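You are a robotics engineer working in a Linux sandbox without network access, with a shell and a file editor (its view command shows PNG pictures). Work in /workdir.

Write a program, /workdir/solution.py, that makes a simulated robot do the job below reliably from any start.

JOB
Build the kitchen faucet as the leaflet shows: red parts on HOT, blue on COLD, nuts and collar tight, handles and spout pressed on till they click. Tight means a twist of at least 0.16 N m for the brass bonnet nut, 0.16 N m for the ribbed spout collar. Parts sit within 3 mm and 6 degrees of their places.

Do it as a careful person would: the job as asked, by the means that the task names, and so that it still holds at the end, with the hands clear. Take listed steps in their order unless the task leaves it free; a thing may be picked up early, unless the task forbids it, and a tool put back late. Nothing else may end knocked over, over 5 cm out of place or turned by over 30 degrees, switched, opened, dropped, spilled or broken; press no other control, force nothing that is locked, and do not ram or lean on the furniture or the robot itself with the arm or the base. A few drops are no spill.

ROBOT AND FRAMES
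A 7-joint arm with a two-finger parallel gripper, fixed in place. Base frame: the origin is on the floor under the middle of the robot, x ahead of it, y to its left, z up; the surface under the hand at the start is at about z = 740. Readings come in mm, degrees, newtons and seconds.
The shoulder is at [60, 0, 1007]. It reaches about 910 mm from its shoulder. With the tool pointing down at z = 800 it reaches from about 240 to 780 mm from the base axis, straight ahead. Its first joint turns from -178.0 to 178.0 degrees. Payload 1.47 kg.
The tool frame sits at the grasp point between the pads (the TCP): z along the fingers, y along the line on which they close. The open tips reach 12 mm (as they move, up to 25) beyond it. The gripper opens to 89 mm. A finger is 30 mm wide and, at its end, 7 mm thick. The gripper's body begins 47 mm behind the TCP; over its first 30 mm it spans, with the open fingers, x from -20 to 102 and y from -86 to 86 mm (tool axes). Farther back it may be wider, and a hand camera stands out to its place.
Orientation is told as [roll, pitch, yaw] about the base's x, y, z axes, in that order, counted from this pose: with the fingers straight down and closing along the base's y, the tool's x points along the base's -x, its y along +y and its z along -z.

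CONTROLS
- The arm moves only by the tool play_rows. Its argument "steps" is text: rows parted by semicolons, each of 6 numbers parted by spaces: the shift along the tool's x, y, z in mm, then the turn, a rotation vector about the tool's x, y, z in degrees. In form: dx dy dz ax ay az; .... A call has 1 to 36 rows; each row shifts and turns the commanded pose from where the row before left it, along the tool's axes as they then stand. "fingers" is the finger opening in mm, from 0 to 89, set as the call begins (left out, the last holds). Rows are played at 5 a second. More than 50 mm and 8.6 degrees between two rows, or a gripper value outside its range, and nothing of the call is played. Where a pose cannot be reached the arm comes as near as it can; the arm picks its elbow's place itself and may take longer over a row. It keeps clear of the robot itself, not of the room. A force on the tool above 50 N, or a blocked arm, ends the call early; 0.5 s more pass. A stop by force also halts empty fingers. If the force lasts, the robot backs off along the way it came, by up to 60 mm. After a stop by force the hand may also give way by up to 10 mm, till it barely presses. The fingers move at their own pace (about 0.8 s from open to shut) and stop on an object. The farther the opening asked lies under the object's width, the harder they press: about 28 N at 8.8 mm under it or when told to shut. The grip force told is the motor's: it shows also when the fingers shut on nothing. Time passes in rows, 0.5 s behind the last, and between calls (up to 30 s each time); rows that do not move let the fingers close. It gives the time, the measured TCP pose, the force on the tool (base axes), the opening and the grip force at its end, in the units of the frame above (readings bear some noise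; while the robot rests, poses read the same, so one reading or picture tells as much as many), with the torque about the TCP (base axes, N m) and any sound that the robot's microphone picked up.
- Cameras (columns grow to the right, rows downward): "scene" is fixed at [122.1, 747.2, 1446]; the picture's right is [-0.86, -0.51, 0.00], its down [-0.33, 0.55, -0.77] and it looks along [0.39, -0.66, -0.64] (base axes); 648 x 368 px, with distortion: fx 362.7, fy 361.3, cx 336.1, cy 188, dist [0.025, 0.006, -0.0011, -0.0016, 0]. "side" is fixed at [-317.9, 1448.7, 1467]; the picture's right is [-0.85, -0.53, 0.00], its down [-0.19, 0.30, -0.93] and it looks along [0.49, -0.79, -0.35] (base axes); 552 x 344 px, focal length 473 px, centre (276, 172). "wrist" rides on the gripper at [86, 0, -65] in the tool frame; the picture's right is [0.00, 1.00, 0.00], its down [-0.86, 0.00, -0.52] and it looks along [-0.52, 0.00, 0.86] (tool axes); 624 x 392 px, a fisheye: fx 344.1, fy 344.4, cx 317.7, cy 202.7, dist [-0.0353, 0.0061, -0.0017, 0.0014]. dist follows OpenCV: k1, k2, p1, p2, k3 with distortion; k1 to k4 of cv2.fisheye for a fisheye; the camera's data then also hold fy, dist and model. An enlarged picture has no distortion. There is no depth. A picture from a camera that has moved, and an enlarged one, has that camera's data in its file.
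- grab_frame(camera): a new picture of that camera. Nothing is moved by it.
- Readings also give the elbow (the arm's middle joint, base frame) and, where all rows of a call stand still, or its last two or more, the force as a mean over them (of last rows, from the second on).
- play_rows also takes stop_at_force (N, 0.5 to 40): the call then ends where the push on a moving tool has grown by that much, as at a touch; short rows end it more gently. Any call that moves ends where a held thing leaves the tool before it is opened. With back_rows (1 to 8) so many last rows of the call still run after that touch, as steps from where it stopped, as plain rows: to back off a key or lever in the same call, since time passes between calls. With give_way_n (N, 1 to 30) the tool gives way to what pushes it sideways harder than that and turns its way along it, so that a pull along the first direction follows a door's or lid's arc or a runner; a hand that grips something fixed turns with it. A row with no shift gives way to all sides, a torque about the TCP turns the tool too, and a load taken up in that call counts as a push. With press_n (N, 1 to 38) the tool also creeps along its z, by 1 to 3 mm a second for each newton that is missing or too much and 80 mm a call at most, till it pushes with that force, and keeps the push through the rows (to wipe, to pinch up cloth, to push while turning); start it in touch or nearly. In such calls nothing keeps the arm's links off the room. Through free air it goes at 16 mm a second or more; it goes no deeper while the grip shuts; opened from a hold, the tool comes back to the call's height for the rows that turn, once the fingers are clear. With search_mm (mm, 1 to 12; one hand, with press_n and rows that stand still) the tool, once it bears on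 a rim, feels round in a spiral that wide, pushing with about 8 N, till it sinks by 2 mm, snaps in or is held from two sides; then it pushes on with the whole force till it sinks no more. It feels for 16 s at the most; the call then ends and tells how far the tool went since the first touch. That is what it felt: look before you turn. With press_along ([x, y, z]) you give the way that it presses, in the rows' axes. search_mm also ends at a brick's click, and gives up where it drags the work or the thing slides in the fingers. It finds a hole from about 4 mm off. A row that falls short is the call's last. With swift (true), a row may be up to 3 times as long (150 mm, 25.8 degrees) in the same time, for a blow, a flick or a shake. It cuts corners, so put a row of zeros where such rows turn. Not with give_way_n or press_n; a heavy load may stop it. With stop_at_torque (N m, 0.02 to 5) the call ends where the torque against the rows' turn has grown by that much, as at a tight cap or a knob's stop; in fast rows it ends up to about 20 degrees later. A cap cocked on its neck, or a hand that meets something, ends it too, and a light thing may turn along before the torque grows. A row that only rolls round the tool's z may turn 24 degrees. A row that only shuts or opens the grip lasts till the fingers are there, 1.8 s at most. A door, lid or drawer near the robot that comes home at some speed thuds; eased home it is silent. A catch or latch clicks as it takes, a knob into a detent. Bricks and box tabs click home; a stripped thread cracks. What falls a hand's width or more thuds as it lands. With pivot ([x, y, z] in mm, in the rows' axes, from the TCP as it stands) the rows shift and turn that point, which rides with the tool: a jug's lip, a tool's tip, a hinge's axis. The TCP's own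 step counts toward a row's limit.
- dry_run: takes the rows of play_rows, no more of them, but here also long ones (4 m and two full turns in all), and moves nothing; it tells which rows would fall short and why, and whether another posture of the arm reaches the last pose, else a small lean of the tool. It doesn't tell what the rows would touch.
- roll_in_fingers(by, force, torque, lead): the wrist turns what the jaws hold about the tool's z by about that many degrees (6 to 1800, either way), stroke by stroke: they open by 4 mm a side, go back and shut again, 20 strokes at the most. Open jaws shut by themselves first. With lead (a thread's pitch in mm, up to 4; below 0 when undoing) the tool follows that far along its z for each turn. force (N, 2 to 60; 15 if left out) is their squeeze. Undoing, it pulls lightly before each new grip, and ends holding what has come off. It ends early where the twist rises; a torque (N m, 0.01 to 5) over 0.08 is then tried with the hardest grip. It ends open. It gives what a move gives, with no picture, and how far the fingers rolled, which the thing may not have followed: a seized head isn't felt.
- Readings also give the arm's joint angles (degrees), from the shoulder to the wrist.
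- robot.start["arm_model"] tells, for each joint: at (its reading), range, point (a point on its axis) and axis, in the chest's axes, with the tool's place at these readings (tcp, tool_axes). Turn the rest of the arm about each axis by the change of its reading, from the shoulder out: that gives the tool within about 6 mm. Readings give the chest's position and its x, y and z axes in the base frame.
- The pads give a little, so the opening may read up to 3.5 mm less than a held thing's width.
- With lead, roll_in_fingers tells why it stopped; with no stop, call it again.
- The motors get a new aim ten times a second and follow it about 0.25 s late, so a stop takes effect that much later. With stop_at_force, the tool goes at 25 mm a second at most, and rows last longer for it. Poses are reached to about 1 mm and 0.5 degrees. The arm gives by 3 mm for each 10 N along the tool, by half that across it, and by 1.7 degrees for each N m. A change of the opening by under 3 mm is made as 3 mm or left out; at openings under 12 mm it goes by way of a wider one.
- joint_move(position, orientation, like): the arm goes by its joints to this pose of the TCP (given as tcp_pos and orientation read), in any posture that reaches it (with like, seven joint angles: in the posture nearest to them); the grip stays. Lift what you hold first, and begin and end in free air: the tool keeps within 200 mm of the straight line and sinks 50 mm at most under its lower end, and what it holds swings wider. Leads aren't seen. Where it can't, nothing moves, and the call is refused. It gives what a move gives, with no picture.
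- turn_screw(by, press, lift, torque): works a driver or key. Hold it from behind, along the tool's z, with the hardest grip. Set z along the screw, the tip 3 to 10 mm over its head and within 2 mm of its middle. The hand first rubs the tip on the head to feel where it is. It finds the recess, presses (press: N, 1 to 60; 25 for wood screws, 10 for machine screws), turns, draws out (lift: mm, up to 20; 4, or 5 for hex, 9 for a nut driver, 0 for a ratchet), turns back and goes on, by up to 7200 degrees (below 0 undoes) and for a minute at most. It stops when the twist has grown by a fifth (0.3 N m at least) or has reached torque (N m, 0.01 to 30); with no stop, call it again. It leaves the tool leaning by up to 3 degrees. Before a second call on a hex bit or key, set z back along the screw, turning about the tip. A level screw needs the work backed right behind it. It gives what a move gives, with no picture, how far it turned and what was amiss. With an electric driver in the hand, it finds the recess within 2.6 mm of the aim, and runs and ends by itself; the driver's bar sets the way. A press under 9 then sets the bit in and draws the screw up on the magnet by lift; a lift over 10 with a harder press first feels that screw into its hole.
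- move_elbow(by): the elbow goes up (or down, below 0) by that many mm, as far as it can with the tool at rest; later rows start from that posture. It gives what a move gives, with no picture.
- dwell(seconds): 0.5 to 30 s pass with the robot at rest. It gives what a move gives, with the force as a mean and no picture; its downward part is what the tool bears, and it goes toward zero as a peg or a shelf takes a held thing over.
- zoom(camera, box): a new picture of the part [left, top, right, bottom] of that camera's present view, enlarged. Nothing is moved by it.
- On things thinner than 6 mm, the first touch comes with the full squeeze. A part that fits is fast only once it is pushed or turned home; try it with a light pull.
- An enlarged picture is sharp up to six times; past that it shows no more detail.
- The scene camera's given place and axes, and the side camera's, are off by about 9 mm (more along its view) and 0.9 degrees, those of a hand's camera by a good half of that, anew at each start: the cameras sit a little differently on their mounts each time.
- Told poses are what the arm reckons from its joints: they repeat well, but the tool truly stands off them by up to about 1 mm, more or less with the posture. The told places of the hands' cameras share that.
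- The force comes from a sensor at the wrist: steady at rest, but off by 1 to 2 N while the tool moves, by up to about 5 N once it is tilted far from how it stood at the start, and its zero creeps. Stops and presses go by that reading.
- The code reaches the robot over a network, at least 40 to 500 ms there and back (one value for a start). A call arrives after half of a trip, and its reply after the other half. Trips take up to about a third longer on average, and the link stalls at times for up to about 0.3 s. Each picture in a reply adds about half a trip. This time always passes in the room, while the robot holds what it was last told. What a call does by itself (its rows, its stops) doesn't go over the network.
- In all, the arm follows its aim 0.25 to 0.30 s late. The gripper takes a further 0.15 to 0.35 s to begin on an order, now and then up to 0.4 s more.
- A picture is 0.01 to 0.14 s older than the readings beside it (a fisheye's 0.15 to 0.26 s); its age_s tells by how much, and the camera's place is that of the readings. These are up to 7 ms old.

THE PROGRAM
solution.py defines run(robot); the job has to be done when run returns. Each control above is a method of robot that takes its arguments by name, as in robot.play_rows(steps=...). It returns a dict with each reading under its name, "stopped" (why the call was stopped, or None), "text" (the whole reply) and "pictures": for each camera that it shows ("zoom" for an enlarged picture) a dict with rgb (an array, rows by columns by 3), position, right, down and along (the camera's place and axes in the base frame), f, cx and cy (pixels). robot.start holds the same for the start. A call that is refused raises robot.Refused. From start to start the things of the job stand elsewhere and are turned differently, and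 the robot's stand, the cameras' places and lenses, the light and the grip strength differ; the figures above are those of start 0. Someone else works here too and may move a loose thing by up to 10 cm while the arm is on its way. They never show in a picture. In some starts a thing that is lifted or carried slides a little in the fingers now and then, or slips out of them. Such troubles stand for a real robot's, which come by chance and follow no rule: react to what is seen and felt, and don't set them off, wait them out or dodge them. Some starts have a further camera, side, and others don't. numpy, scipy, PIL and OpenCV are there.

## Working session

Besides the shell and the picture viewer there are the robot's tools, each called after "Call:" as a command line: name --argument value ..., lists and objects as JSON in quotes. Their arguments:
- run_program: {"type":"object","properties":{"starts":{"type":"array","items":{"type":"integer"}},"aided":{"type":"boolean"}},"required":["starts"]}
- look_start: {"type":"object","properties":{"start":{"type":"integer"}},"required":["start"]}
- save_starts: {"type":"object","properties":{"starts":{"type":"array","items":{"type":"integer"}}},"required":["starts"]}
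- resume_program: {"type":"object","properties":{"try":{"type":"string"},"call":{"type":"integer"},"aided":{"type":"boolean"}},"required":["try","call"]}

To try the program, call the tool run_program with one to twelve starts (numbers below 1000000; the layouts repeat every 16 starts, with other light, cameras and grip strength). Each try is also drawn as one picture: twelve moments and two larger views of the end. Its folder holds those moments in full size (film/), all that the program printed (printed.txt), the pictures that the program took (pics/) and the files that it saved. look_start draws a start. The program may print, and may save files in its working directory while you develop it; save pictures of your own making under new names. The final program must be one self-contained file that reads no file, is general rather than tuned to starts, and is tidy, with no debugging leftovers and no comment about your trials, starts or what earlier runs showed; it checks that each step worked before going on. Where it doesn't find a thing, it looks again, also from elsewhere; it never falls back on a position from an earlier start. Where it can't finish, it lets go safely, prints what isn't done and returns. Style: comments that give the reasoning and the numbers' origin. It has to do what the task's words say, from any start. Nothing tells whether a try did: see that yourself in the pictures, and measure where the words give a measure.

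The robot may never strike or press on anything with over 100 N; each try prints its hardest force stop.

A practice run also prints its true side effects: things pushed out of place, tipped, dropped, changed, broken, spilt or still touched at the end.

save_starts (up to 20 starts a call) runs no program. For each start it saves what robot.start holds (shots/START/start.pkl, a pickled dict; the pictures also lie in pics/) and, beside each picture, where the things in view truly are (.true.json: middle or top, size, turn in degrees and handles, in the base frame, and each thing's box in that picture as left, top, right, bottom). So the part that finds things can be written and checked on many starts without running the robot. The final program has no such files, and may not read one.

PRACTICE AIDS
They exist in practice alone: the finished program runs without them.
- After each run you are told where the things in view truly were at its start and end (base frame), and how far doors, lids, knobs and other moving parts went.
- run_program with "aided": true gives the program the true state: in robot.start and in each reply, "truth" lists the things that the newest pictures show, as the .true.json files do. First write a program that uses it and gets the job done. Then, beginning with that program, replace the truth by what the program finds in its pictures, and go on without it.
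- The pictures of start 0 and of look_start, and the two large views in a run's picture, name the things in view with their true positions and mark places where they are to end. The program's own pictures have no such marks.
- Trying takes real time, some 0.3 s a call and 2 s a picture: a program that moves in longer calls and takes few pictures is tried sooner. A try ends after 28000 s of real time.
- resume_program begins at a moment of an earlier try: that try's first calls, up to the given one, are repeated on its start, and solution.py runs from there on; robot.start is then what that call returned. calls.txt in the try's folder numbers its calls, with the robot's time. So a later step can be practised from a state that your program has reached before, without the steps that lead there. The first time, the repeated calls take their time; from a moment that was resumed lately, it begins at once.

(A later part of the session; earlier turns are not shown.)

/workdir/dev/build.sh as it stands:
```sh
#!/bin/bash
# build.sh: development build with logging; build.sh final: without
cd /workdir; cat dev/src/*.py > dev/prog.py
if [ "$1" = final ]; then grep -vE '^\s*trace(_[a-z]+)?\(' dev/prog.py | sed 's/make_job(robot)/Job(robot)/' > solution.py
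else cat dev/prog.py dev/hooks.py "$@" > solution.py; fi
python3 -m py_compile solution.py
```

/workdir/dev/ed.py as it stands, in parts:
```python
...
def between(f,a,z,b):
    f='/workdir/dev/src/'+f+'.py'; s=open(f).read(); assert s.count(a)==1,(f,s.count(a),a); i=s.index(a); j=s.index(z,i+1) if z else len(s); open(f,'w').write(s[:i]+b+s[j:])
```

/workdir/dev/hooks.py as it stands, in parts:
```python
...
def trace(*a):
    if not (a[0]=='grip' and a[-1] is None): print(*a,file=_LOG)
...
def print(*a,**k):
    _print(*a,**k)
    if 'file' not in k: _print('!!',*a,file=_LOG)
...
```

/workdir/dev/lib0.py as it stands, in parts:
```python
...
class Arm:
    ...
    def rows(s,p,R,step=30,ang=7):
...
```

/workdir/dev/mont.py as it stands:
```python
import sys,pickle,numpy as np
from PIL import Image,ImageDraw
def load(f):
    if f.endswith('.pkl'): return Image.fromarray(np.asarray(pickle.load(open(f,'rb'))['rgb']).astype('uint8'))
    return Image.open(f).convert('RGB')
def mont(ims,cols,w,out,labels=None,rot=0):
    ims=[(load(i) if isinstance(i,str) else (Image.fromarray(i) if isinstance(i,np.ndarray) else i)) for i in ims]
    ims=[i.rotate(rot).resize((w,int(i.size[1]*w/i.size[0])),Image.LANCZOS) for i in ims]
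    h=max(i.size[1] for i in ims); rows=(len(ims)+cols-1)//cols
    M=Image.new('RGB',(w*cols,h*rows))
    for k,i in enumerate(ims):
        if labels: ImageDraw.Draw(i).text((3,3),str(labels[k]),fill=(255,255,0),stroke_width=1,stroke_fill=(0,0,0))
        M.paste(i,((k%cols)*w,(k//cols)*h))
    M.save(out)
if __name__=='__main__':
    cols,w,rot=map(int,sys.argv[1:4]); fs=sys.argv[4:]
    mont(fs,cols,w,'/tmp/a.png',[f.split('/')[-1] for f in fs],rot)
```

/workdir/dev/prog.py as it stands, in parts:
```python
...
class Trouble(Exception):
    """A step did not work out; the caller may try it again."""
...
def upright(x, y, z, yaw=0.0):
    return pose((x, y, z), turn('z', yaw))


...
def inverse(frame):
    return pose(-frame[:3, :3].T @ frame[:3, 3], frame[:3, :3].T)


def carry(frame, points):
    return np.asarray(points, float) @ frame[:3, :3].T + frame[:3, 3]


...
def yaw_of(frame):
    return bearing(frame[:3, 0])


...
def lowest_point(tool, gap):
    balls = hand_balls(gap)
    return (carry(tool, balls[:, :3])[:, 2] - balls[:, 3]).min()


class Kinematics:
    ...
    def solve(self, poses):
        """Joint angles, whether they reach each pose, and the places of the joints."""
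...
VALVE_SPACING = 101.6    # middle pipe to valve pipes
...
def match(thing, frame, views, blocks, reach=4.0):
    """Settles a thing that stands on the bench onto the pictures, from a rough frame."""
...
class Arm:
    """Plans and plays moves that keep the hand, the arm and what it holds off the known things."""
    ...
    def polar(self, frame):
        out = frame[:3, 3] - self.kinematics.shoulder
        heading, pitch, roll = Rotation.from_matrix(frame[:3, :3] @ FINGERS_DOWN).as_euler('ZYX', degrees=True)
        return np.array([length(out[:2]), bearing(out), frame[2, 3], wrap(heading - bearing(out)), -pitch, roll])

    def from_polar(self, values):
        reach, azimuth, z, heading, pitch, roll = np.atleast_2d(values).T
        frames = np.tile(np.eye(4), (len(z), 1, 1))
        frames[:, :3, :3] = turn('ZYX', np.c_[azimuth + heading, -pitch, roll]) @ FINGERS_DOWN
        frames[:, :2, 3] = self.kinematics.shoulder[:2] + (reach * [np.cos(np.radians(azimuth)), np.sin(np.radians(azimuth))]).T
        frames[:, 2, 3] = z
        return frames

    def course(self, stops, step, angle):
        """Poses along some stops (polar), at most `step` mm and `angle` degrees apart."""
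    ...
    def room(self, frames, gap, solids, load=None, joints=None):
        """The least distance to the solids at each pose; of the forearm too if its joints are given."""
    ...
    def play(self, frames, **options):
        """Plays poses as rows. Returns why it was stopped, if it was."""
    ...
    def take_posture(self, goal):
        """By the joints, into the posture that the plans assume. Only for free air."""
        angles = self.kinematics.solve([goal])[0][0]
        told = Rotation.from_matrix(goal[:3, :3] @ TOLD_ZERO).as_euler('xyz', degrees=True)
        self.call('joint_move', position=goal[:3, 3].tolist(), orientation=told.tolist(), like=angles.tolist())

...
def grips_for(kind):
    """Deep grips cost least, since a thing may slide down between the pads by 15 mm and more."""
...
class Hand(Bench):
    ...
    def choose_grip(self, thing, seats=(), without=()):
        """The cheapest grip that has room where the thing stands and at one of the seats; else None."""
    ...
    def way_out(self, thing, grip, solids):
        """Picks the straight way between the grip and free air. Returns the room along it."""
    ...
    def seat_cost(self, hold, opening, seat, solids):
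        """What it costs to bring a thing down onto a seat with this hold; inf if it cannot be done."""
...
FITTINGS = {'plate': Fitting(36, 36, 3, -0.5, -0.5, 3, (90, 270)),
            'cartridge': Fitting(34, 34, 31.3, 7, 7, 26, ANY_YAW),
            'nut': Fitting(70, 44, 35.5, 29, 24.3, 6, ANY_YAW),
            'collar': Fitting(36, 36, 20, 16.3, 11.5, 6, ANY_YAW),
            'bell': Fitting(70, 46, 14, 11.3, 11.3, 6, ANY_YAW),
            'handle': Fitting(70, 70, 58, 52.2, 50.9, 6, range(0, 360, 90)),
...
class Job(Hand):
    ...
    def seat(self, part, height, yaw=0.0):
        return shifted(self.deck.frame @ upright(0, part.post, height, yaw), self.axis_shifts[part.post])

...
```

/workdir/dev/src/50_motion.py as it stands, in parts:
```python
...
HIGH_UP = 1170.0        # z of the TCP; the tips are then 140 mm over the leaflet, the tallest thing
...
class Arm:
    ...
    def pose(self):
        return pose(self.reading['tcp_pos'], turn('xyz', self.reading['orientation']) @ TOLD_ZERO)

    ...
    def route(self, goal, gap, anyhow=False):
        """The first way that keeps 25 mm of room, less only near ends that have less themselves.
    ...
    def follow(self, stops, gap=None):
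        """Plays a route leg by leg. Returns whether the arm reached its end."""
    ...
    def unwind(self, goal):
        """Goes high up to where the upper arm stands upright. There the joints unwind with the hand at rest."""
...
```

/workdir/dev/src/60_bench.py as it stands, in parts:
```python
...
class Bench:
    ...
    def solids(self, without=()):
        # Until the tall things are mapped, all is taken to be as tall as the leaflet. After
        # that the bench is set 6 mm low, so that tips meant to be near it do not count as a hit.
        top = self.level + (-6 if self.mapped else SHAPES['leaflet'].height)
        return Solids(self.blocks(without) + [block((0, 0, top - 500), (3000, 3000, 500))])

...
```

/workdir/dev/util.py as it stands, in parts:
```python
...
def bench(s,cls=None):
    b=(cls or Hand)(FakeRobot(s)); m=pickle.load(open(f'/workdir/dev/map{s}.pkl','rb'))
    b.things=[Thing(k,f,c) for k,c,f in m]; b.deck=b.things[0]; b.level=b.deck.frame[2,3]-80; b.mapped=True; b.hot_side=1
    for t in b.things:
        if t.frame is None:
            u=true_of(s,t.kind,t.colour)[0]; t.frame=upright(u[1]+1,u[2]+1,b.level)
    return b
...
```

Call:
run_program --starts '[44]' --aided true

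```text
start 44: the program ran to its end; ended at 75 s after 45 calls; force stops 0; side effects: none; picture: runs/031_start44/film.png
truly, at the start (base frame, mm): chrome deck plate middle [315.0, 346.0, 746.0], turned 139.0 degrees; red valve cartridge middle [657.0, 455.0, 771.0], turned -115.0 degrees; chrome bell cover middle [111.0, 565.0, 758.0], turned -169.0 degrees; blue valve cartridge middle [385.0, 191.0, 771.0], turned -179.0 degrees; chrome bell cover middle [216.0, 743.0, 758.0], turned 107.0 degrees; brass bonnet nut middle [163.0, 472.0, 747.0], turned 128.0 degrees; brass bonnet nut middle [174.0, 632.0, 747.0], turned -139.0 degrees; red cross handle middle [449.0, 162.0, 756.0], turned -60.0 degrees; blue cross handle middle [541.0, 228.0, 756.0], turned -52.0 degrees; ribbed spout collar middle [54.0, 617.0, 755.0], turned -81.0 degrees; gooseneck spout middle [588.0, 275.0, 847.0], turned 45.0 degrees
truly, at the end (base frame, mm): chrome deck plate middle [315.0, 346.0, 746.0], turned 139.0 degrees; red valve cartridge middle [657.0, 455.0, 771.0], turned -115.0 degrees; chrome bell cover middle [111.0, 565.0, 758.0], turned -169.0 degrees; blue valve cartridge middle [385.0, 191.0, 771.0], turned -179.0 degrees; chrome bell cover middle [216.0, 743.0, 758.0], turned 107.0 degrees; brass bonnet nut middle [163.0, 472.0, 747.0], turned 128.0 degrees; brass bonnet nut middle [174.0, 632.0, 747.0], turned -139.0 degrees; red cross handle middle [449.0, 162.0, 756.0], turned -60.0 degrees; blue cross handle middle [541.0, 228.0, 756.0], turned -52.0 degrees; ribbed spout collar middle [54.0, 617.0, 755.0], turned -81.0 degrees; gooseneck spout middle [588.0, 275.0, 847.0], turned 45.0 degrees
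6 72  1 99 -1] [  98   90 1288] [ 500   65 1170    0    0    0]
rows 33.5 [ 69  16  -6  63   2 101  -1] [ 112  122 1274] [ 529   65 1169    0    0    0]
rows 34.9 [ 66  42  -6  21   4 117  -1] [ 159  213 1190] [ 579   65 1170    0    0    0]
rows 36.2 [ 70  16  -6  62   2 101  -1] [ 111  122 1273] [ 529   65 1171    0    0    0]
rows 37.9 [70  9 -6 73  1 98  0] [  98   89 1288] [ 500   65 1168    0    0    0]
rows 38.9 [70  4 -6 78  0 98  0] [  90   69 1295] [ 480   65 1170    0    0    0]
rows 39.8 [70  0 -5 83  0 97  0] [  82   48 1300] [ 460   65 1169    0    0    0]
rows 40.9 [70 -4 -5 87  0 97  0] [  76   30 1303] [ 440   65 1171    0    0    0]
rows 42.1 [ 70 -12  -4  96  -1  96   1] [  61   -9 1305] [ 400   65 1170    0    0    0]
rows 43.3 [ 70 -21  -3 105  -2  96   2] [  42  -55 1299] [ 350   65 1170    0    0   -1]
rows 44.4 [ 69 -12  -3  96  -1  96   0] [  60   -9 1305] [ 399   65 1170    0    0    0]
rows 46.2 [68 -4 -3 88  0 96  0] [  75   29 1303] [ 440   65 1171    0    0    0]
rows 47.2 [68  0 -3 83  0 97  0] [  83   48 1300] [ 460   65 1169    0    0    0]
rows 48.3 [68  4 -3 78  0 97  0] [  90   67 1295] [ 480   65 1170    0    0    0]
rows 49.3 [68  9 -3 72  0 99 -1] [ 100   89 1288] [ 500   65 1170    0    0    0]
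rows 50.6 [ 65  43  -2  18   2 118   0] [ 162  217 1184] [ 580   65 1169    0    0    0]
rows 51.8 [ 62  42  -3  21   2 117   0] [ 172  207 1189] [ 581   62 1168    0    0    0]
rows 52.9 [ 57  42  -4  21   3 117  -1] [ 190  195 1190] [ 582   56 1168    0    0    0]
rows 54.3 [ 47  42  -4  21   3 116  -1] [ 222  170 1189] [ 583   46 1167    0    0    0]
rows 57.0 [ 30  39  -2  27   1 113   0] [ 254  112 1203] [ 585   30 1166    0    1    0]
rows 59.1 [ 14  39  -1  27   1 113   0] [ 280   52 1201] [ 587   13 1165    0    1    0]
rows 64.1 [-42  18 -26  61   8 102  -5] [ 147 -108 1271] [ 530  -60 1171    0    0    0]
rows 66.0 [-36   5 -26  78   2  97  -1] [ 103  -60 1295] [ 480  -60 1170    0    0    0]
rows 67.0 [-34  -5 -24  88  -2  96   1] [  68  -31 1303] [ 440  -60 1170    0    0    0]
rows 68.3 [-34 -23 -19 104  -7  98   8] [  -6   23 1296] [ 350  -60 1171    0    0    0]
rows 70.4 [-34  -4 -25  88  -2  97   2] [  69  -32 1303] [ 439  -60 1171    0    0    0]
rows 71.6 [-36   5 -27  78   2  98  -2] [ 105  -61 1295] [ 481  -60 1170    0    0    0]
rows 72.8 [-40  18 -28  62   9 102  -5] [ 148 -106 1271] [ 530  -60 1170    0    0    0]
rows 74.8 [-56  45 -23  16  18 120  -4] [ 177 -211 1181] [ 580  -60 1169    0    0    0]
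```

```bash
cd /workdir && head -22 runs/031_start44/printed.txt
```

```text
start 0.0 [ 87 -10   0 109   0  81 -93] [  60    1 1305] [ 427   87 1083   93    0    0]
up 1.2 [ 86 -14   1 105   0  89 -93] [  58  -20 1304] [ 400   87 1131   93    0    0]
jm 3.9 [ 84 -32   2 127   2  63  -1] [  47 -109 1284] [ 401   87 1130    0   22    0]
rows 8.2 [ 38 -38 -27 127 -22  66  18] [ -36 -107 1268] [ 399    0 1127    0   22    1]
rows 10.6 [ 60 -33 -14 127 -11  64   9] [  12 -107 1281] [ 401   40 1129    0   22    0]
rows 12.3 [ 72 -32  -5 127  -4  63   4] [  31 -108 1283] [ 400   65 1131    0   22    0]
rows 13.7 [72  2 -8 81  0 97  0] [  86   59 1298] [ 470   65 1169    0    0    0]
rows 15.8 [70 21 -7 63  3 97 -2] [ 119  141 1262] [ 560   65 1131    0    0    0]
rows 18.3 [ 75 -14  -8 105  -2  89   2] [  62  -22 1304] [ 400   65 1129    0    0    0]
rows 20.3 [ 62   2 -18  81   1  97  -1] [ 103   47 1298] [ 471   45 1169    0    0    0]
rows 22.8 [78  2  2 81  0 97  0] [  71   63 1298] [ 470   80 1170    0    0    0]
rows 25.3 [81 30 -2 54  1 96  0] [  92  189 1235] [ 600   80 1100    0    0    0]
rows 27.4 [71  2 -6 81  0 97  0] [  86   58 1298] [ 470   65 1170    0    0    0]
jm 28.5 [71  2 -6 81  0 97  0] [  86   58 1298] [ 470   65 1171    0    0    0]
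dwell 29.6 [71  2 -6 81  0 97  0] [  86   58 1298] [ 470   65 1171    0    0    0]
rows 30.5 [71  3 -6 80  0 97  0] [  87   60 1297] [ 472   65 1170    0    0    0]
rows 31.5 [71  5 -6 78  1 98  0] [  91   70 1295] [ 480   65 1170    0    0    0]
rows 32.5 [70  9 -6 72  1 99 -1] [  98   90 1288] [ 500   65 1170    0    0    0]
rows 33.5 [ 69  16  -6  63   2 101  -1] [ 112  122 1274] [ 529   65 1169    0    0    0]
rows 34.9 [ 66  42  -6  21   4 117  -1] [ 159  213 1190] [ 579   65 1170    0    0    0]
rows 36.2 [ 70  16  -6  62   2 101  -1] [ 111  122 1273] [ 529   65 1171    0    0    0]
rows 37.9 [70  9 -6 73  1 98  0] [  98   89 1288] [ 500   65 1168    0    0    0]
```

```bash
cd /workdir && sed -n 1,12p runs/030_start44/calls.txt; sed -n 24,56p runs/030_start44/calls.txt | tr '\n' ';'
cat > dev/t6.py <<'E'
def run(robot):
    st=pickle.load(open('/workdir/shots/12/start.pkl','rb')) if False else None
    r=robot.dwell(seconds=.5)
    def q(tag,r): print(tag,r['clock'],np.round(r['joint angles']).astype(int),np.round(r['elbow']).astype(int),r['tcp_pos'],r['orientation'], [l for l in r['text'].split('\n') if l.split(':')[0] not in _STD])
    q('resumed',r)
    a=np.array(r['joint angles']); like=a.copy(); like[0]+=like[2]; like[2]=0
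    r=robot.joint_move(position=list(r['tcp_pos']),orientation=list(r['orientation']),like=like.tolist()); q('jm',r)
    r=robot.dwell(seconds=.5); q('dwell',r)
    for k in range(4):
        r=robot.play_rows(steps='5 0 0 0 0 0'); q('row',r)
    for k in range(3):
        r=robot.play_rows(steps='30 0 0 0 0 0; 0 0 30 0 0 0'); q('row',r)
E
dev/build.sh dev/t6.py
```

```text
1 1.3 s play_rows
2 3.9 s joint_move
3 8.2 s play_rows
4 9.3 s move_elbow
5 10.4 s dwell
6 10.6 s grab_frame
7 15.9 s play_rows
8 17.0 s dwell
9 17.1 s zoom
10 18.9 s dwell
11 19.0 s grab_frame
12 20.6 s play_rows
24 38.4 s dwell;25 38.6 s zoom;26 40.3 s dwell;27 40.4 s grab_frame;28 43.8 s play_rows;29 45.3 s play_rows;30 48.4 s joint_move;31 49.9 s play_rows;32 51.0 s dwell;33 51.1 s zoom;34 54.2 s play_rows;35 55.5 s move_elbow;36 57.7 s play_rows;37 61.8 s joint_move;38 63.4 s play_rows;39 64.5 s move_elbow;40 65.6 s dwell;41 65.7 s zoom;42 67.7 s dwell;43 67.8 s grab_frame;44 74.1 s play_rows;45 76.4 s play_rows;46 80.8 s joint_move;47 83.1 s play_rows;48 84.2 s dwell;49 84.3 s grab_frame;50 88.3 s play_rows;51 89.9 s move_elbow;52 91.7 s play_rows;53 96.2 s joint_move;54 98.7 s play_rows;55 99.7 s move_elbow;56 100.8 s dwell;
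```

Call:
resume_program --try "030_start44" --call 45 --aided true

```text
start 44: the program ran to its end; ended at 91 s after 10 calls; force stops 0; side effects: none; picture: runs/032_start44/film.png
truly, at the start (base frame, mm): chrome deck plate middle [315.0, 346.0, 746.0], turned 139.0 degrees; red valve cartridge middle [657.0, 455.0, 771.0], turned -115.0 degrees; chrome bell cover middle [111.0, 565.0, 758.0], turned -169.0 degrees; blue valve cartridge middle [385.0, 191.0, 771.0], turned -179.0 degrees; chrome bell cover middle [216.0, 743.0, 758.0], turned 107.0 degrees; brass bonnet nut middle [163.0, 472.0, 747.0], turned 128.0 degrees; brass bonnet nut middle [174.0, 632.0, 747.0], turned -139.0 degrees; red cross handle middle [449.0, 162.0, 756.0], turned -60.0 degrees; blue cross handle middle [541.0, 228.0, 756.0], turned -52.0 degrees; ribbed spout collar middle [54.0, 617.0, 755.0], turned -81.0 degrees; gooseneck spout middle [588.0, 275.0, 847.0], turned 45.0 degrees
truly, at the end (base frame, mm): chrome deck plate middle [315.0, 346.0, 746.0], turned 139.0 degrees; red valve cartridge middle [657.0, 455.0, 771.0], turned -115.0 degrees; chrome bell cover middle [111.0, 565.0, 758.0], turned -169.0 degrees; blue valve cartridge middle [385.0, 191.0, 771.0], turned -179.0 degrees; chrome bell cover middle [216.0, 743.0, 758.0], turned 107.0 degrees; brass bonnet nut middle [163.0, 472.0, 747.0], turned 128.0 degrees; brass bonnet nut middle [174.0, 632.0, 747.0], turned -139.0 degrees; red cross handle middle [449.0, 162.0, 756.0], turned -60.0 degrees; blue cross handle middle [541.0, 228.0, 756.0], turned -52.0 degrees; ribbed spout collar middle [54.0, 617.0, 755.0], turned -81.0 degrees; gooseneck spout middle [588.0,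 275.0, 847.0], turned 45.0 degrees; steel panel cover middle [-58.0, 744.0, 764.0], turned -45.0 degrees; green ground bar middle [56.0, 820.0, 755.0], turned -45.0 degrees
resumed 77.5 [-51   0 140  83   0  97   0] [  61   53 1300] [69.4, 460.0, 1169.4] [-0.2, 0.0, -91.1] []
jm 81.9 [-51   0 139  83   0  97   0] [  61   53 1300] [69.5, 460.0, 1169.8] [-0.2, 0.1, -91.1] []
dwell 83.0 [-51   0 139  83   0  97   0] [  61   53 1300] [69.4, 459.9, 1169.5] [-0.2, 0.0, -91.1] []
row 84.7 [-51  -1 139  82   1  97  -1] [  57   58 1299] [68.6, 464.9, 1168.6] [-0.2, 0.0, -91.1] []
row 85.6 [-51  -3 138  81   2  97  -2] [  54   63 1298] [69.3, 470.4, 1167.6] [-0.1, 0.0, -91.1] []
row 86.4 [-52  -4 138  80   3  97  -2] [  50   69 1296] [69.4, 475.5, 1168.1] [-0.2, 0.0, -91.1] []
row 87.3 [-52  -6 137  79   4  97  -3] [  47   75 1295] [70.0, 480.0, 1168.0] [-0.1, 0.0, -91.1] []
row 88.4 [-53 -12 135  78   8  94  -6] [  32   99 1286] [70.0, 510.5, 1138.1] [-0.2, 0.0, -91.1] []
row 89.6 [-57 -18 137  76  12  91  -8] [  22  125 1274] [70.0, 540.2, 1107.7] [-0.2, 0.0, -91.1] []
row 90.7 [-60 -25 136  73  17  89 -10] [  12  154 1257] [71.5, 570.0, 1078.4] [-0.2, 0.0, -91.1] []
```

```bash
cd /workdir && cat > dev/t6.py <<'E'
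def run(robot):
    class R:
        def __getattr__(s,k): return getattr(robot,k)
    rr=R(); rr.start=dict(robot.start); rr.start['arm_model']=AM; rr.start['pictures']={'wrist':None}
    r=robot.dwell(seconds=.5); rr.start.update({k:v for k,v in r.items() if k!='pictures'})
    arm=Arm(rr,None)
    def q(tag): r=arm.reading; print(tag,r['clock'],np.round(r['joint angles']).astype(int),np.round(r['elbow']).astype(int),np.round(arm.polar(arm.pose)).astype(int), [l for l in r['text'].split('\n') if l.split(':')[0] not in _STD])
    def go(*p):
        arm.play(arm.course([arm.polar(arm.pose),np.array(p,float)],35,8)); q('rows')
    def jm(*p):
        try: arm.take_posture(arm.from_polar(p)[0]); q('jm')
        except Trouble as e: print(e)
    q('resumed')
    jm(490,89,1170,0,0,0); go(520,89,1130,0,0,0); go(460,89,1170,0,0,0)
    jm(560,89,1170,0,0,0); go(520,89,1130,0,0,0); go(460,89,1170,0,0,0)
    jm(380,89,1170,0,0,0); go(520,89,1130,0,0,0); go(460,89,1170,0,0,0)
    jm(460,40,1170,0,0,0); go(520,40,1130,0,0,0); go(460,40,1170,0,0,0)
E
python3 - <<'E' >> dev/t6.py
import pickle
st=pickle.load(open('/workdir/shots/12/start.pkl','rb'))
print('AM=',repr(st['arm_model']))
E
dev/build.sh dev/t6.py
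```

```text
(no output)
```

Call:
resume_program --try "030_start44" --call 45 --aided true

```text
start 44: the program ran to its end; ended at 101 s after 13 calls; force stops 0; side effects: none; picture: runs/033_start44/film.png
truly, at the start (base frame, mm): chrome deck plate middle [315.0, 346.0, 746.0], turned 139.0 degrees; red valve cartridge middle [657.0, 455.0, 771.0], turned -115.0 degrees; chrome bell cover middle [111.0, 565.0, 758.0], turned -169.0 degrees; blue valve cartridge middle [385.0, 191.0, 771.0], turned -179.0 degrees; chrome bell cover middle [216.0, 743.0, 758.0], turned 107.0 degrees; brass bonnet nut middle [163.0, 472.0, 747.0], turned 128.0 degrees; brass bonnet nut middle [174.0, 632.0, 747.0], turned -139.0 degrees; red cross handle middle [449.0, 162.0, 756.0], turned -60.0 degrees; blue cross handle middle [541.0, 228.0, 756.0], turned -52.0 degrees; ribbed spout collar middle [54.0, 617.0, 755.0], turned -81.0 degrees; gooseneck spout middle [588.0, 275.0, 847.0], turned 45.0 degrees
truly, at the end (base frame, mm): chrome deck plate middle [315.0, 346.0, 746.0], turned 139.0 degrees; red valve cartridge middle [657.0, 455.0, 771.0], turned -115.0 degrees; chrome bell cover middle [111.0, 565.0, 758.0], turned -169.0 degrees; blue valve cartridge middle [385.0, 191.0, 771.0], turned -179.0 degrees; chrome bell cover middle [216.0, 743.0, 758.0], turned 107.0 degrees; brass bonnet nut middle [163.0, 472.0, 747.0], turned 128.0 degrees; brass bonnet nut middle [174.0, 632.0, 747.0], turned -139.0 degrees; red cross handle middle [449.0, 162.0, 756.0], turned -60.0 degrees; blue cross handle middle [541.0, 228.0, 756.0], turned -52.0 degrees; ribbed spout collar middle [54.0, 617.0, 755.0], turned -81.0 degrees; gooseneck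 spout middle [588.0, 275.0, 847.0], turned 45.0 degrees
resumed 77.5 [-51   0 140  83   0  97   0] [  61   53 1300] [ 460   89 1169    0    0    0] []
jm 81.3 [85  7  4 75  0 98  0] [  64   87 1292] [ 490   89 1169    0    0    0] []
rows 82.3 [85 10  5 77 -1 92  1] [  65  105 1286] [ 520   89 1130    0    0    0] []
rows 83.8 [84  0  6 84  0 96  0] [  61   51 1300] [ 459   89 1170    0    0    0] []
jm 85.5 [ 88  26   2  48  -1 106   0] [  65  175 1248] [ 560   89 1169    0    0    0] []
rows 87.6 [86 11  3 76  0 93  0] [  64  107 1285] [ 521   89 1131    0    0    0] []
rows 88.8 [85  0  4 83  0 97  0] [  61   52 1300] [ 460   89 1170    0    0    0] []
jm 90.0 [ 84 -16   4  99   1  96  -1] [  54  -28 1303] [ 381   89 1171    0    0    0] []
rows 92.5 [83 10  7 77 -1 92  1] [  66  104 1286] [ 520   89 1130    0    0    0] []
rows 94.5 [82  0  7 84  0 97  0] [  61   52 1300] [ 459   89 1169    0    0    0] []
jm 97.1 [ 54   0 -14  83   0  97   0] [ 101   35 1300] [ 460   40 1170    0    0    0] []
rows 99.2 [ 52  11 -14  77   3  93  -2] [ 135   75 1285] [ 520   40 1132    0    0    0] []
rows 101.2 [ 53   0 -13  84   0  96   0] [ 100   34 1300] [ 460   40 1168    0    0    0] []
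```

```bash
cd /workdir
python3 - <<'E'
import sys; sys.path.insert(0,'dev')
from ed import *
between('50_motion','    def unwind(self, goal):','    def take_posture','''    def unwind(self, goal):
        """Goes high up to where the upper arm stands upright. From there the joints unwind with little swing.

        The unwinding ends a little farther out, where the postures differ.
        """
        reaches = np.arange(380, 560, 5)
        leans = self.kinematics.solve(self.from_polar([(reach, 0, HIGH_UP, 0, 0, 0) for reach in reaches]))[0][:, 1]
        reach = reaches[np.abs(leans).argmin()]
        here, there = ((place[1], HIGH_UP, np.clip(place[3], -140, 140), 0, 0) for place in map(self.polar, (self.pose, goal)))
        self.follow(self.route(self.from_polar([reach, *here])[0], self.gap, anyhow=True))
        if self.pose[2, 3] < HIGH_UP - 40:
            raise Trouble('the arm cannot get up into free air')
        for end in (there, here):
            with contextlib.suppress(Trouble):
                trace('unwind', np.round(self.reading['joint angles']), self.reading['clock'])
                return self.take_posture(self.from_polar([reach + 30, *end])[0])

''')
E
cat dev/ed.py; dev/build.sh; ls dev; grep -n "def unwind" -A22 dev/src/50_motion.py | tail -8
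cat > dev/gall.py <<'E'
from util import *
import sys
def seats_for(b,part):
    f=FITTINGS[part.kind]; return [b.seat(part,f.rest,y) for y in f.yaws]
def setup(s):
    b=bench(s,Job); pool=list(b.things); order=[]
    for p,side in b.steps:
        t=next(t for t in pool if t.kind==p.kind and t.colour==p.colour); pool.remove(t); t.post=side*VALVE_SPACING; order.append(t)
    return b,order
if __name__=='__main__':
  for s in map(int,sys.argv[1:]):
    b,order=setup(s); out=[]
    for t in order:
        if t.kind!='plate':
            g=b.choose_grip(t,seats_for(b,t))
            if g is None:
                g2=b.choose_grip(t); out.append(f'{t}:NONE({g2 and round(g2.cost)})')
            elif g.cost>25: out.append(f'{t}:{g.cost:.0f}/p{g.pitch}')
        f=FITTINGS[t.kind]; t.frame=b.seat(t,f.home,f.yaws[0]); t.mounted=True
    print(s,out,flush=True)
E
cd dev; time (python3 gall.py 0 1 2 3 4 5 6 7 > /tmp/g0 & python3 gall.py 8 9 10 11 12 13 14 15 > /tmp/g1; wait); cat /tmp/g0 /tmp/g1
```

```text
def sub(f,a,b):
    f='/workdir/dev/src/'+f+'.py'; s=open(f).read(); assert s.count(a)==1,(f,s.count(a),a); open(f,'w').write(s.replace(a,b))
def between(f,a,z,b):
    f='/workdir/dev/src/'+f+'.py'; s=open(f).read(); assert s.count(a)==1,(f,s.count(a),a); i=s.index(a); j=s.index(z,i+1) if z else len(s); open(f,'w').write(s[:i]+b+s[j:])
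build.sh
e1.py
e2.py
e3.py
e4.py
ed.py
hooks.py
lib0.py
map0.pkl
map1.pkl
map10.pkl
map11.pkl
map12.pkl
map13.pkl
map14.pkl
map15.pkl
map2.pkl
map3.pkl
map4.pkl
map5.pkl
map6.pkl
map7.pkl
map8.pkl
map9.pkl
mont.py
plog.py
prog.py
src
t1.py
t2.py
t3.py
t4.py
t5.py
t6.py
truth.json
util.py
v0.py
x.py
282-                return self.take_posture(self.from_polar([reach + 30, *end])[0])
283-
284-    def take_posture(self, goal):
285-        """By the joints, into the posture that the plans assume. Only for free air."""
286-        angles = self.kinematics.solve([goal])[0][0]
287-        told = Rotation.from_matrix(goal[:3, :3] @ TOLD_ZERO).as_euler('xyz', degrees=True)
288-        self.call('joint_move', position=goal[:3, 3].tolist(), orientation=told.tolist(), like=angles.tolist())
289-
0 ['red handle:NONE(None)']
1 []
2 ['red cartridge:30/p-10', 'blue cartridge:30/p10', 'nut:30/p-10']
3 ['nut:96/p40', 'blue handle:30/p0']
4 []
5 ['red cartridge:30/p10']
6 ['nut:30/p30', 'collar:NONE(None)']
7 ['blue handle:65/p-20']
8 ['blue cartridge:30/p10']
9 ['nut:30/p10']
10 ['spout:50/p-20']
11 []
12 []
13 []
14 ['blue handle:50/p20']
15 []
real	0m56.920s
user	1m23.756s
sys	0m4.718s
```

```bash
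cd /workdir/dev && cat > x.py <<'E'
from gall import *
for s,idx in ((0,9),(6,5)):
    b,order=setup(s)
    for t in order[:idx]:
        f=FITTINGS[t.kind]; t.frame=b.seat(t,f.home,f.yaws[0]); t.mounted=True
    t=order[idx]; D=inverse(b.deck.frame); print(s,t,carry(D,t.frame[:3,3]),yaw_of(D@t.frame),t.frame[:3,3],'deck',b.deck.frame[:3,3],yaw_of(b.deck.frame))
    print([(str(o),np.round(carry(D,o.frame[:3,3])[:2]),round(yaw_of(D@o.frame))) for o in b.things if not o.mounted])
    arm=b.arm; sol=b.solids([t]); rows=[]
    for g in grips_for(t.kind):
        tool=t.frame@g.hold; room=min(arm.room([tool],g.opening,sol)[0],arm.room([tool],g.width,sol)[0])
        if room>-2:
            q,ok,_=arm.kinematics.solve([tool]); rows.append((round(float(room),1),round(g.cost),g.pitch,g.opening,round(arm.polar(tool)[3]),round(lowest_point(tool,g.width)-b.level,1),bool(ok[0]),np.round(q[0]).astype(int).tolist(),round(float(b.way_out(t,g,sol)),1)))
    rows.sort(reverse=True); print(len(rows)); [print(r) for r in rows[:14]]
E
python3 x.py; cd ..; ls runs/030_start48/film runs/030_start54/film | head -40
```

```text
0 red handle [ -72.6  -186.21  -80.  ] 63.834670387962056 [456.1  -76.01 741.71] deck [529.12 110.03 821.71] -0.12891365775603147
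[('deck', array([0., 0.]), 0), ('leaflet', array([141.,  99.]), -3), ('holder', array([  31., -225.]), 0), ('red handle', array([ -73., -186.]), 64), ('blue handle', array([-110., -320.]), 59)]
66
(1.0, 102, 10, 66, -93, np.float64(14.4), True, [-8, 9, 0, 141, -19, 32, 113], 2.0)
(1.0, 90, 10, 72, -93, np.float64(14.4), True, [-8, 9, 0, 141, -19, 32, 113], 2.0)
(0.6, 92, 10, 66, -94, np.float64(13.5), True, [-7, 9, 0, 141, -19, 32, 113], 0.6)
(0.6, 80, 10, 72, -94, np.float64(13.5), True, [-7, 9, 0, 141, -19, 32, 113], 0.6)
(0.1, 67, 10, 66, -106, np.float64(13.5), True, [-7, 10, 0, 139, -17, 35, 123], 0.4)
(0.1, 55, 10, 72, -106, np.float64(13.5), True, [-7, 10, 0, 139, -17, 35, 123], 0.4)
(0.0, 92, 0, 66, 87, np.float64(16.0), True, [-12, 8, 0, 143, 0, 29, -87], 1.6)
(0.0, 92, 0, 66, -93, np.float64(16.0), True, [-12, 8, 0, 143, 0, 29, 93], 1.8)
(0.0, 92, 0, 66, -94, np.float64(16.0), True, [-10, 9, 0, 143, 0, 29, 94], 1.8)
(0.0, 92, 0, 66, -117, np.float64(16.0), True, [-11, 8, 0, 143, 0, 28, 117], 1.8)
(0.0, 92, 0, 66, -118, np.float64(16.0), True, [-10, 9, 0, 142, 0, 29, 118], 1.8)
(0.0, 82, 0, 66, 87, np.float64(16.0), True, [-11, 8, 0, 143, 0, 29, -87], 0.3)
(0.0, 82, 0, 66, -93, np.float64(16.0), True, [-11, 8, 0, 143, 0, 29, 93], 1.8)
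(0.0, 82, 0, 66, -117, np.float64(16.0), True, [-11, 8, 0, 143, 0, 29, 117], 1.8)
6 collar [ 81.89 147.55 -80.  ] 5.422517791744264e-14 [357.22 648.77 741.4 ] deck [403.59 486.51 821.4 ] 44.97722471293802
[('deck', array([0., 0.]), 0), ('leaflet', array([170.,  64.]), -4), ('holder', array([  31., -224.]), 0), ('spout', array([  31., -223.]), -90), ('collar', array([ 82., 148.]), 0), ('bell', array([-43., 254.]), 0), ('bell', array([-188.,  330.]), 0), ('red handle', array([ -62., -288.]), 40), ('blue handle', array([ 123., -226.]), 62)]
296
(12.8, 82, 20, 46, 160, np.float64(16.0), False, [62, 142, 0, 33, 162, 185, -7], -inf)
(12.5, 92, 30, 46, 160, np.float64(16.0), False, [63, 150, 0, 56, 176, 173, 2], -inf)
(10.9, 62, 0, 46, -20, np.float64(16.0), False, [65, 73, 0, 33, 0, 75, 20], -inf)
(10.6, 62, -10, 46, -20, np.float64(16.0), False, [64, 82, 0, 33, 3, 103, 20], -inf)
(9.8, 72, -10, 46, -5, np.float64(16.0), False, [65, 89, 0, 33, 1, 115, 5], -inf)
(9.7, 62, 0, 46, -5, np.float64(16.0), False, [65, 74, 0, 33, 0, 76, 5], -inf)
(9.2, 72, 20, 46, 160, np.float64(16.0), False, [60, 142, 0, 33, 153, 184, -13], -inf)
(9.0, 82, 30, 46, 160, np.float64(16.0), False, [63, 150, 0, 56, 176, 173, 2], -inf)
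(8.5, 62, 30, 46, 160, np.float64(2.5), False, [68, 171, 0, 33, 186, 159, 6], -inf)
(8.5, 52, 30, 46, 160, np.float64(2.5), False, [68, 171, 0, 33, 185, 159, 5], -inf)
(8.5, 52, 20, 46, 160, np.float64(2.5), False, [60, 143, 0, 33, 152, 185, -14], -inf)
(8.5, 50, 30, 52, 160, np.float64(2.5), False, [68, 171, 0, 33, 186, 159, 6], -inf)
(8.5, 42, 20, 46, 160, np.float64(2.5), False, [59, 143, 0, 33, 144, 184, -21], -inf)
(8.5, 40, 30, 52, 160, np.float64(2.5), False, [68, 171, 0, 33, 185, 159, 5], -inf)
runs/030_start48/film:
00_0s.png
01_51s.png
02_132s.png
03_239s.png
04_375s.png
05_570s.png
06_828s.png
07_1020s.png
08_1255s.png
09_1629s.png
10_2004s.png
11_2422s.png

runs/030_start54/film:
00_0s.png
01_53s.png
02_100s.png
03_183s.png
04_291s.png
05_456s.png
06_703s.png
07_878s.png
08_1090s.png
09_1396s.png
10_1726s.png
11_2110s.png
```

```bash
cd /workdir/dev && cat > x.py <<'E'
from gall import *
for s,idx in ((6,5),):
    b,order=setup(s)
    for t in order[:idx]:
        f=FITTINGS[t.kind]; t.frame=b.seat(t,f.home,f.yaws[0]); t.mounted=True
    t=order[idx]; D=inverse(b.deck.frame)
    arm=b.arm; sol=b.solids([t]); rows=[]
    for g in grips_for(t.kind):
        tool=t.frame@g.hold; room=min(arm.room([tool],g.opening,sol)[0],arm.room([tool],g.width,sol)[0])
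        if room>-4:
            q,ok,_=arm.kinematics.solve([tool])
            if ok[0]: rows.append((round(float(room),1),round(g.cost),g.pitch,g.opening,round(arm.polar(tool)[3]),round(float(lowest_point(tool,g.width)-b.level),1),bool(ok[0]),np.round(q[0]).astype(int).tolist(),round(float(b.way_out(t,g,sol)),1), b.seat_cost(g.hold,g.opening,seats_for(b,t)[0],sol), min(b.seat_cost(g.hold,g.opening,z,sol) for z in seats_for(b,t))))
    rows.sort(reverse=True); print(len(rows)); [print(r) for r in rows[:14]]
E
python3 x.py; cd ..; grep -E '^(grip|!!|moving|CK)' runs/030_start54/log.txt | sed -n 1,60p | cut -c1-150; python3 dev/mont.py 2 700 0 runs/030_start54/film/05_456s.png runs/030_start48/film/07_1020s.png
```

```text
45
(7.4, 52, 0, 46, -5, 16.0, True, [65, 69, 0, 39, 0, 72, 5], -9.7, np.float64(0.25786086871542013), np.float64(0.25786086871542013))
(6.9, 52, 0, 46, -20, 16.0, True, [65, 69, 0, 39, 0, 72, 20], -9.3, np.float64(0.4859170812079825), np.float64(0.4859170812079825))
(5.3, 72, 10, 46, -20, 16.0, True, [66, 57, 0, 64, -5, 50, 24], 0.0, np.float64(0.4824218974920541), np.float64(0.4824218974920541))
(5.1, 72, 10, 46, -5, 16.0, True, [66, 56, 0, 65, -1, 49, 6], 0.0, np.float64(0.25599997463291546), np.float64(0.25599997463291546))
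(5.0, 62, 10, 46, -5, 16.0, True, [66, 55, 0, 68, -1, 48, 6], 0.0, np.float64(0.2581308275025023), np.float64(0.2581308275025023))
(4.7, 72, 10, 46, 9, 16.0, True, [65, 56, 0, 65, 2, 49, -11], 0.0, np.float64(0.9946837103760089), np.float64(0.48242189749205555))
(4.3, 42, 0, 46, -5, 16.0, True, [65, 66, 0, 44, 0, 69, 5], 0.0, np.float64(0.26002285805762854), np.float64(0.26002285805762854))
(3.0, 62, 0, 46, 145, 16.0, True, [65, 72, 0, 34, 0, 74, -145], -inf, np.float64(18.45927479081137), np.float64(0.26445713818791033))
(3.0, 62, 0, 46, -35, 16.0, True, [65, 72, 0, 34, 0, 74, 35], -9.8, np.float64(1.2201036013126612), np.float64(0.2557344403506477))
(3.0, 52, 0, 46, 160, 16.0, True, [65, 69, 0, 39, 0, 72, -160], -inf, inf, np.float64(0.49410494204734623))
(2.9, 52, 0, 46, 10, 16.0, True, [65, 69, 0, 39, 0, 72, -10], -9.3, np.float64(1.0017825902297675), np.float64(0.4859170812079839))
(2.7, 52, 0, 46, -5, 16.0, True, [65, 64, 0, 49, 0, 67, 5], 0.0, np.float64(0.26222130542081173), np.float64(0.26222130542081173))
(2.6, 62, 10, 46, -20, 16.0, True, [66, 55, 0, 66, -5, 49, 24], 0.0, np.float64(0.4864240827203958), np.float64(0.4864240827203958))
(1.9, 52, 10, 46, -5, 16.0, True, [66, 54, 0, 70, -1, 46, 7], 0.0, np.float64(0.26029735255316383), np.float64(0.26029735255316383))
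CK survey call 143 t 277.6 real 429
grip plate 41.6 (20, 56, 70, np.float64(35.0))
grip plate 41.6 (20, 56, 70, np.float64(35.0))
CK step1 call 185 t 343.8 real 549
grip red cartridge 2.5 (0, 16, 30, np.float64(0.0))
grip red cartridge 2.5 (0, 16, 30, np.float64(0.0))
CK step2 call 246 t 418.9 real 700
grip blue cartridge 11.8 (0, 16, 30, np.float64(10.0))
grip blue cartridge 11.8 (0, 16, 30, np.float64(10.0))
CK step3 call 319 t 501.9 real 861
grip nut 32.9 (30, 34, 48, np.float64(30.0))
grip nut 32.9 (30, 34, 48, np.float64(30.0))
CK step4 call 401 t 640.1 real 1122
grip nut 0.2 (0, 34, 48, np.float64(0.0))
grip nut 0.2 (0, 34, 48, np.float64(0.0))
CK step5 call 487 t 778.2 real 1396
grip bell 0.1 (0, 49, 63, np.float64(0.0))
grip bell 0.1 (0, 49, 63, np.float64(0.0))
grip red handle 2.3 (0, 45, 59, 0)
grip blue handle 25.6 (10, 45, 53, 22)
moving aside bell
grip bell 0.4 (0, 49, 63, np.float64(0.0))
grip bell 0.2 (0, 49, 63, np.float64(0.0))
grip bell 0.1 (0, 49, 63, np.float64(0.0))
grip red handle 2.3 (0, 45, 59, 0)
grip blue handle 25.6 (10, 45, 53, 22)
moving aside bell
grip bell 0.3 (0, 49, 63, np.float64(0.0))
grip bell 0.1 (0, 49, 63, np.float64(0.0))
grip bell 0.1 (0, 49, 63, np.float64(0.0))
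grip red handle 2.3 (0, 45, 59, 0)
grip blue handle 25.6 (10, 45, 53, 22)
moving aside bell
grip bell 0.2 (0, 49, 63, np.float64(0.0))
grip bell 0.1 (0, 49, 63, np.float64(0.0))
grip bell 0.1 (0, 49, 63, np.float64(0.0))
grip red handle 2.3 (0, 45, 59, 0)
grip blue handle 25.6 (10, 45, 53, 22)
moving aside bell
grip bell 0.2 (0, 49, 63, np.float64(0.0))
!! collar: there is no room to take the collar
grip bell 0.1 (0, 49, 63, np.float64(0.0))
grip bell 0.1 (0, 49, 63, np.float64(0.0))
grip red handle 2.3 (0, 45, 59, 0)
grip blue handle 25.6 (10, 45, 53, 22)
moving aside bell
grip bell 0.2 (0, 49, 63, np.float64(0.0))
grip bell 0.1 (0, 49, 63, np.float64(0.0))
grip bell 0.1 (0, 49, 63, np.float64(0.0))
grip red handle 2.3 (0, 45, 59, 0)
grip blue handle 25.6 (10, 45, 53, 22)
moving aside bell
grip bell 0.2 (0, 49, 63, np.float64(0.0))
grip bell 0.1 (0, 49, 63, np.float64(0.0))
grip bell 0.1 (0, 49, 63, np.float64(0.0))
grip red handle 2.3 (0, 45, 59, 0)
grip blue handle 25.6 (10, 45, 53, 22)
moving aside bell
grip bell 0.2 (0, 49, 63, np.float64(0.0))
!! collar: the bell is not where it was
```

View /tmp/a.png

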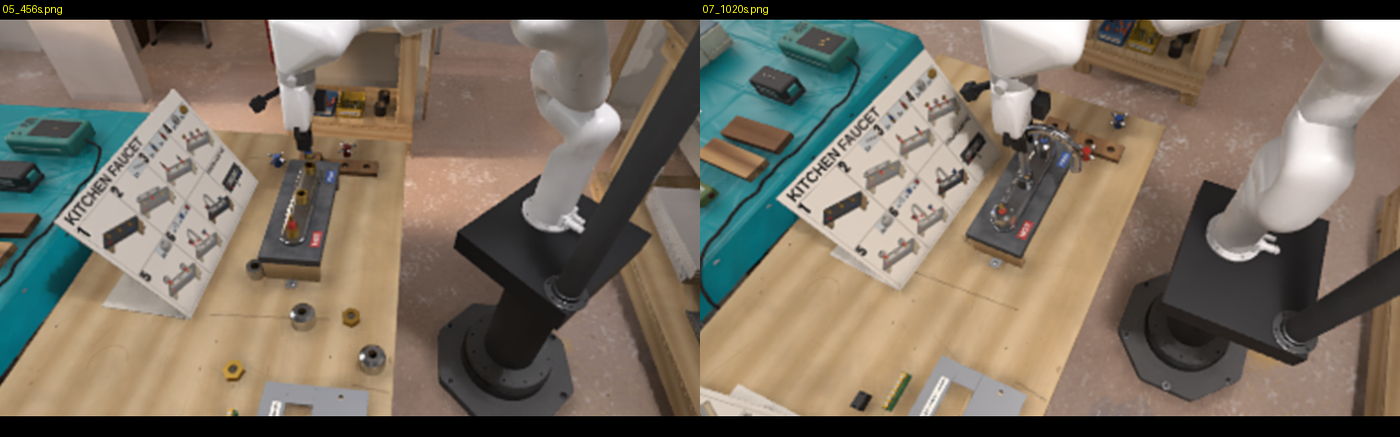

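```bash
cd /workdir && for d in runs/02[6-9]_* runs/030_*; do n=$(grep -c '^CK step' $d/log.txt); echo "$d steps=$n :: $(grep '^!!' $d/log.txt | grep -v 'is built' | cut -c4-70 | uniq | head -4 | tr '\n' '|')"; done; echo; python3 - <<'E'
import glob,re
for d in sorted(glob.glob('/workdir/runs/02[6-9]_*')+glob.glob('/workdir/runs/030_*')):
    if d[-11:] in ('030_start38','030_start45','030_start62'): continue
    out=[]
    for l in open(d+'/log.txt'):
        m=re.match(r'\s+in hand (.*?) (\d+) ([\d.]+) \[.*?\] \[(.*?)\] \[(.*?)\]',l)
        if m:
            t=[float(x) for x in m[4].split()]; r=[float(x) for x in m[5].split()]
            if max(map(abs,t))>3 or abs(r[1])>5: out.append(f'{m[1]}#{m[2]} x{t[0]:.0f} z{t[2]:.0f} r{r[1]:.0f}')
    if out: print(d[14:],out[:9])
E
```

```text
runs/026_start1 steps=9 :: blue handle: the blue handle was not gripped|stopped: the blue handle was not gripped|not done: blue handle, spout|
runs/026_start2 steps=11 :: red cartridge: the red cartridge did not come up|
runs/026_start4 steps=11 :: 
runs/026_start7 steps=0 :: plate: no free way|stopped: no free way|could not stand clear: no free way|not done: plate, red cartridge, blue cartridge, nut, nut, collar, b|
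runs/027_start0 steps=0 :: 
runs/027_start5 steps=0 :: 
runs/027_start9 steps=0 :: 
runs/028_start32 steps=11 :: 
runs/028_start35 steps=11 :: 
runs/028_start37 steps=11 :: 
runs/028_start38 steps=0 :: plate: the hand met something on its way to the plate|plate: the plate slipped out of the fingers|plate: the arm fell short|plate: play_rows was refused: row 1 steps farther than a row can; n|
runs/028_start39 steps=11 :: 
runs/028_start40 steps=11 :: nut: the fingers stopped at 22.0 mm, which is not the nut|
runs/028_start41 steps=11 :: 
runs/028_start42 steps=10 :: plate: the hand met something on its way to the plate|blue handle: the fingers stopped at 30.8 mm, which is not the blue |blue handle: the fingers stopped at 32.9 mm, which is not the blue |spout: the hand met something on its way to the spout|
runs/028_start43 steps=11 :: 
runs/028_start44 steps=0 :: stopped: not found: bell, red handle, blue handle|not done: plate, red cartridge, blue cartridge, nut, nut, collar, b|
runs/028_start45 steps=0 :: plate: the arm fell short|plate: it does not go on|plate: the arm fell short|stopped: the arm fell short|
runs/028_start46 steps=0 :: stopped: the arm fell short|could not stand clear: the arm fell short|not done: plate, red cartridge, blue cartridge, nut, nut, collar, b|
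runs/029_start2 steps=11 :: nut: the fingers stopped at 37.3 mm, which is not the nut|
runs/029_start26 steps=11 :: 
runs/029_start38 steps=0 :: plate: the plate slipped out of the fingers|plate: joint_move was refused: it found no way there; nothing moved|stopped: joint_move was refused: it found no way there; nothing mov|not done: plate, red cartridge, blue cartridge, nut, nut, collar, b|
runs/029_start42 steps=11 :: 
runs/029_start44 steps=9 :: blue handle: the blue handle slipped out of the fingers|blue handle: joint_move was refused: it found no way there; nothing|stopped: joint_move was refused: it found no way there; nothing mov|not done: blue handle, spout|
runs/029_start45 steps=8 :: red handle: joint_move was refused: it found no way there; nothing |stopped: joint_move was refused: it found no way there; nothing mov|not done: red handle, blue handle, spout|
runs/029_start46 steps=0 :: stopped: joint_move was refused: it found no way there; nothing mov|not done: plate, red cartridge, blue cartridge, nut, nut, collar, b|
runs/029_start47 steps=9 :: blue handle: the hand met something on its way to the blue handle|blue handle: the blue handle does not keep its place|stopped: the blue handle does not keep its place|not done: blue handle, spout|
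runs/029_start49 steps=11 :: 
runs/029_start52 steps=11 :: nut: the fingers stopped at 22.0 mm, which is not the nut|spout: the spout did not come up|
runs/030_start38 steps=0 :: plate: the hand met something on its way to the plate|stopped: the hand met something on its way to the plate|not done: plate, red cartridge, blue cartridge, nut, nut, collar, b|
runs/030_start44 steps=11 :: collar: the collar slid in the fingers|
runs/030_start45 steps=0 :: plate: not found: plate, red cartridge, bell, red handle, blue hand|plate: not found: plate, red cartridge, nut, collar, bell, red hand|plate: no grip for the plate|plate: not found: plate, collar, bell, blue handle|
runs/030_start46 steps=11 :: 
runs/030_start47 steps=11 :: 
runs/030_start48 steps=9 :: red handle: there is no room to take the red handle|red handle: the blue handle slid in the fingers|red handle: there is no room to take the red handle|red handle: the blue handle slipped out of the fingers|
runs/030_start51 steps=1 :: red cartridge: the red cartridge slid in the fingers|red cartridge: the red cartridge is not where it was|red cartridge: the fingers stopped at 3.0 mm, which is not the red |stopped: the fingers stopped at 3.0 mm, which is not the red cartri|
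runs/030_start54 steps=5 :: collar: there is no room to take the collar|collar: the bell is not where it was|collar: no grip for the bell|collar: the fingers stopped at 42.9 mm, which is not the bell|
runs/030_start55 steps=11 :: 
runs/030_start62 steps=0 :: plate: the fingers stopped at 19.6 mm, which is not the blue cartri|stopped: the fingers stopped at 19.6 mm, which is not the blue cart|not done: plate, red cartridge, blue cartridge, nut, nut, collar, b|

026_start1 ['nut#46 x0 z6 r-0']
026_start2 ['red cartridge#31 x-1 z2 r8', 'blue handle#70 x3 z-2 r1', 'spout#76 x1 z7 r-1', 'spout#77 x-2 z-4 r2']
026_start4 ['red handle#75 x4 z-2 r-6']
028_start32 ['red handle#78 x-3 z-1 r27']
028_start40 ['red cartridge#34 x-4 z4 r12', 'red cartridge#35 x4 z-4 r-2', 'spout#93 x1 z-5 r-0']
028_start45 ['plate#38 x-3 z4 r3', 'plate#41 x2 z-3 r5']
029_start2 ['red cartridge#34 x-0 z1 r8']
029_start44 ['bell#72 x-3 z17 r0']
029_start49 ['nut#49 x-0 z4 r-0', 'bell#65 x-0 z5 r-1']
030_start44 ['collar#73 x0 z13 r-0', 'spout#95 x1 z3 r-1', 'red handle#103 x0 z4 r-0']
030_start46 ['spout#93 x2 z4 r-1', 'blue handle#106 x-2 z5 r0']
030_start47 ['spout#84 x1 z3 r-1']
030_start48 ['blue handle#159 x1 z13 r-2']
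030_start51 ['red cartridge#45 x3 z18 r-19']
030_start55 ['spout#83 x2 z5 r-2']
```

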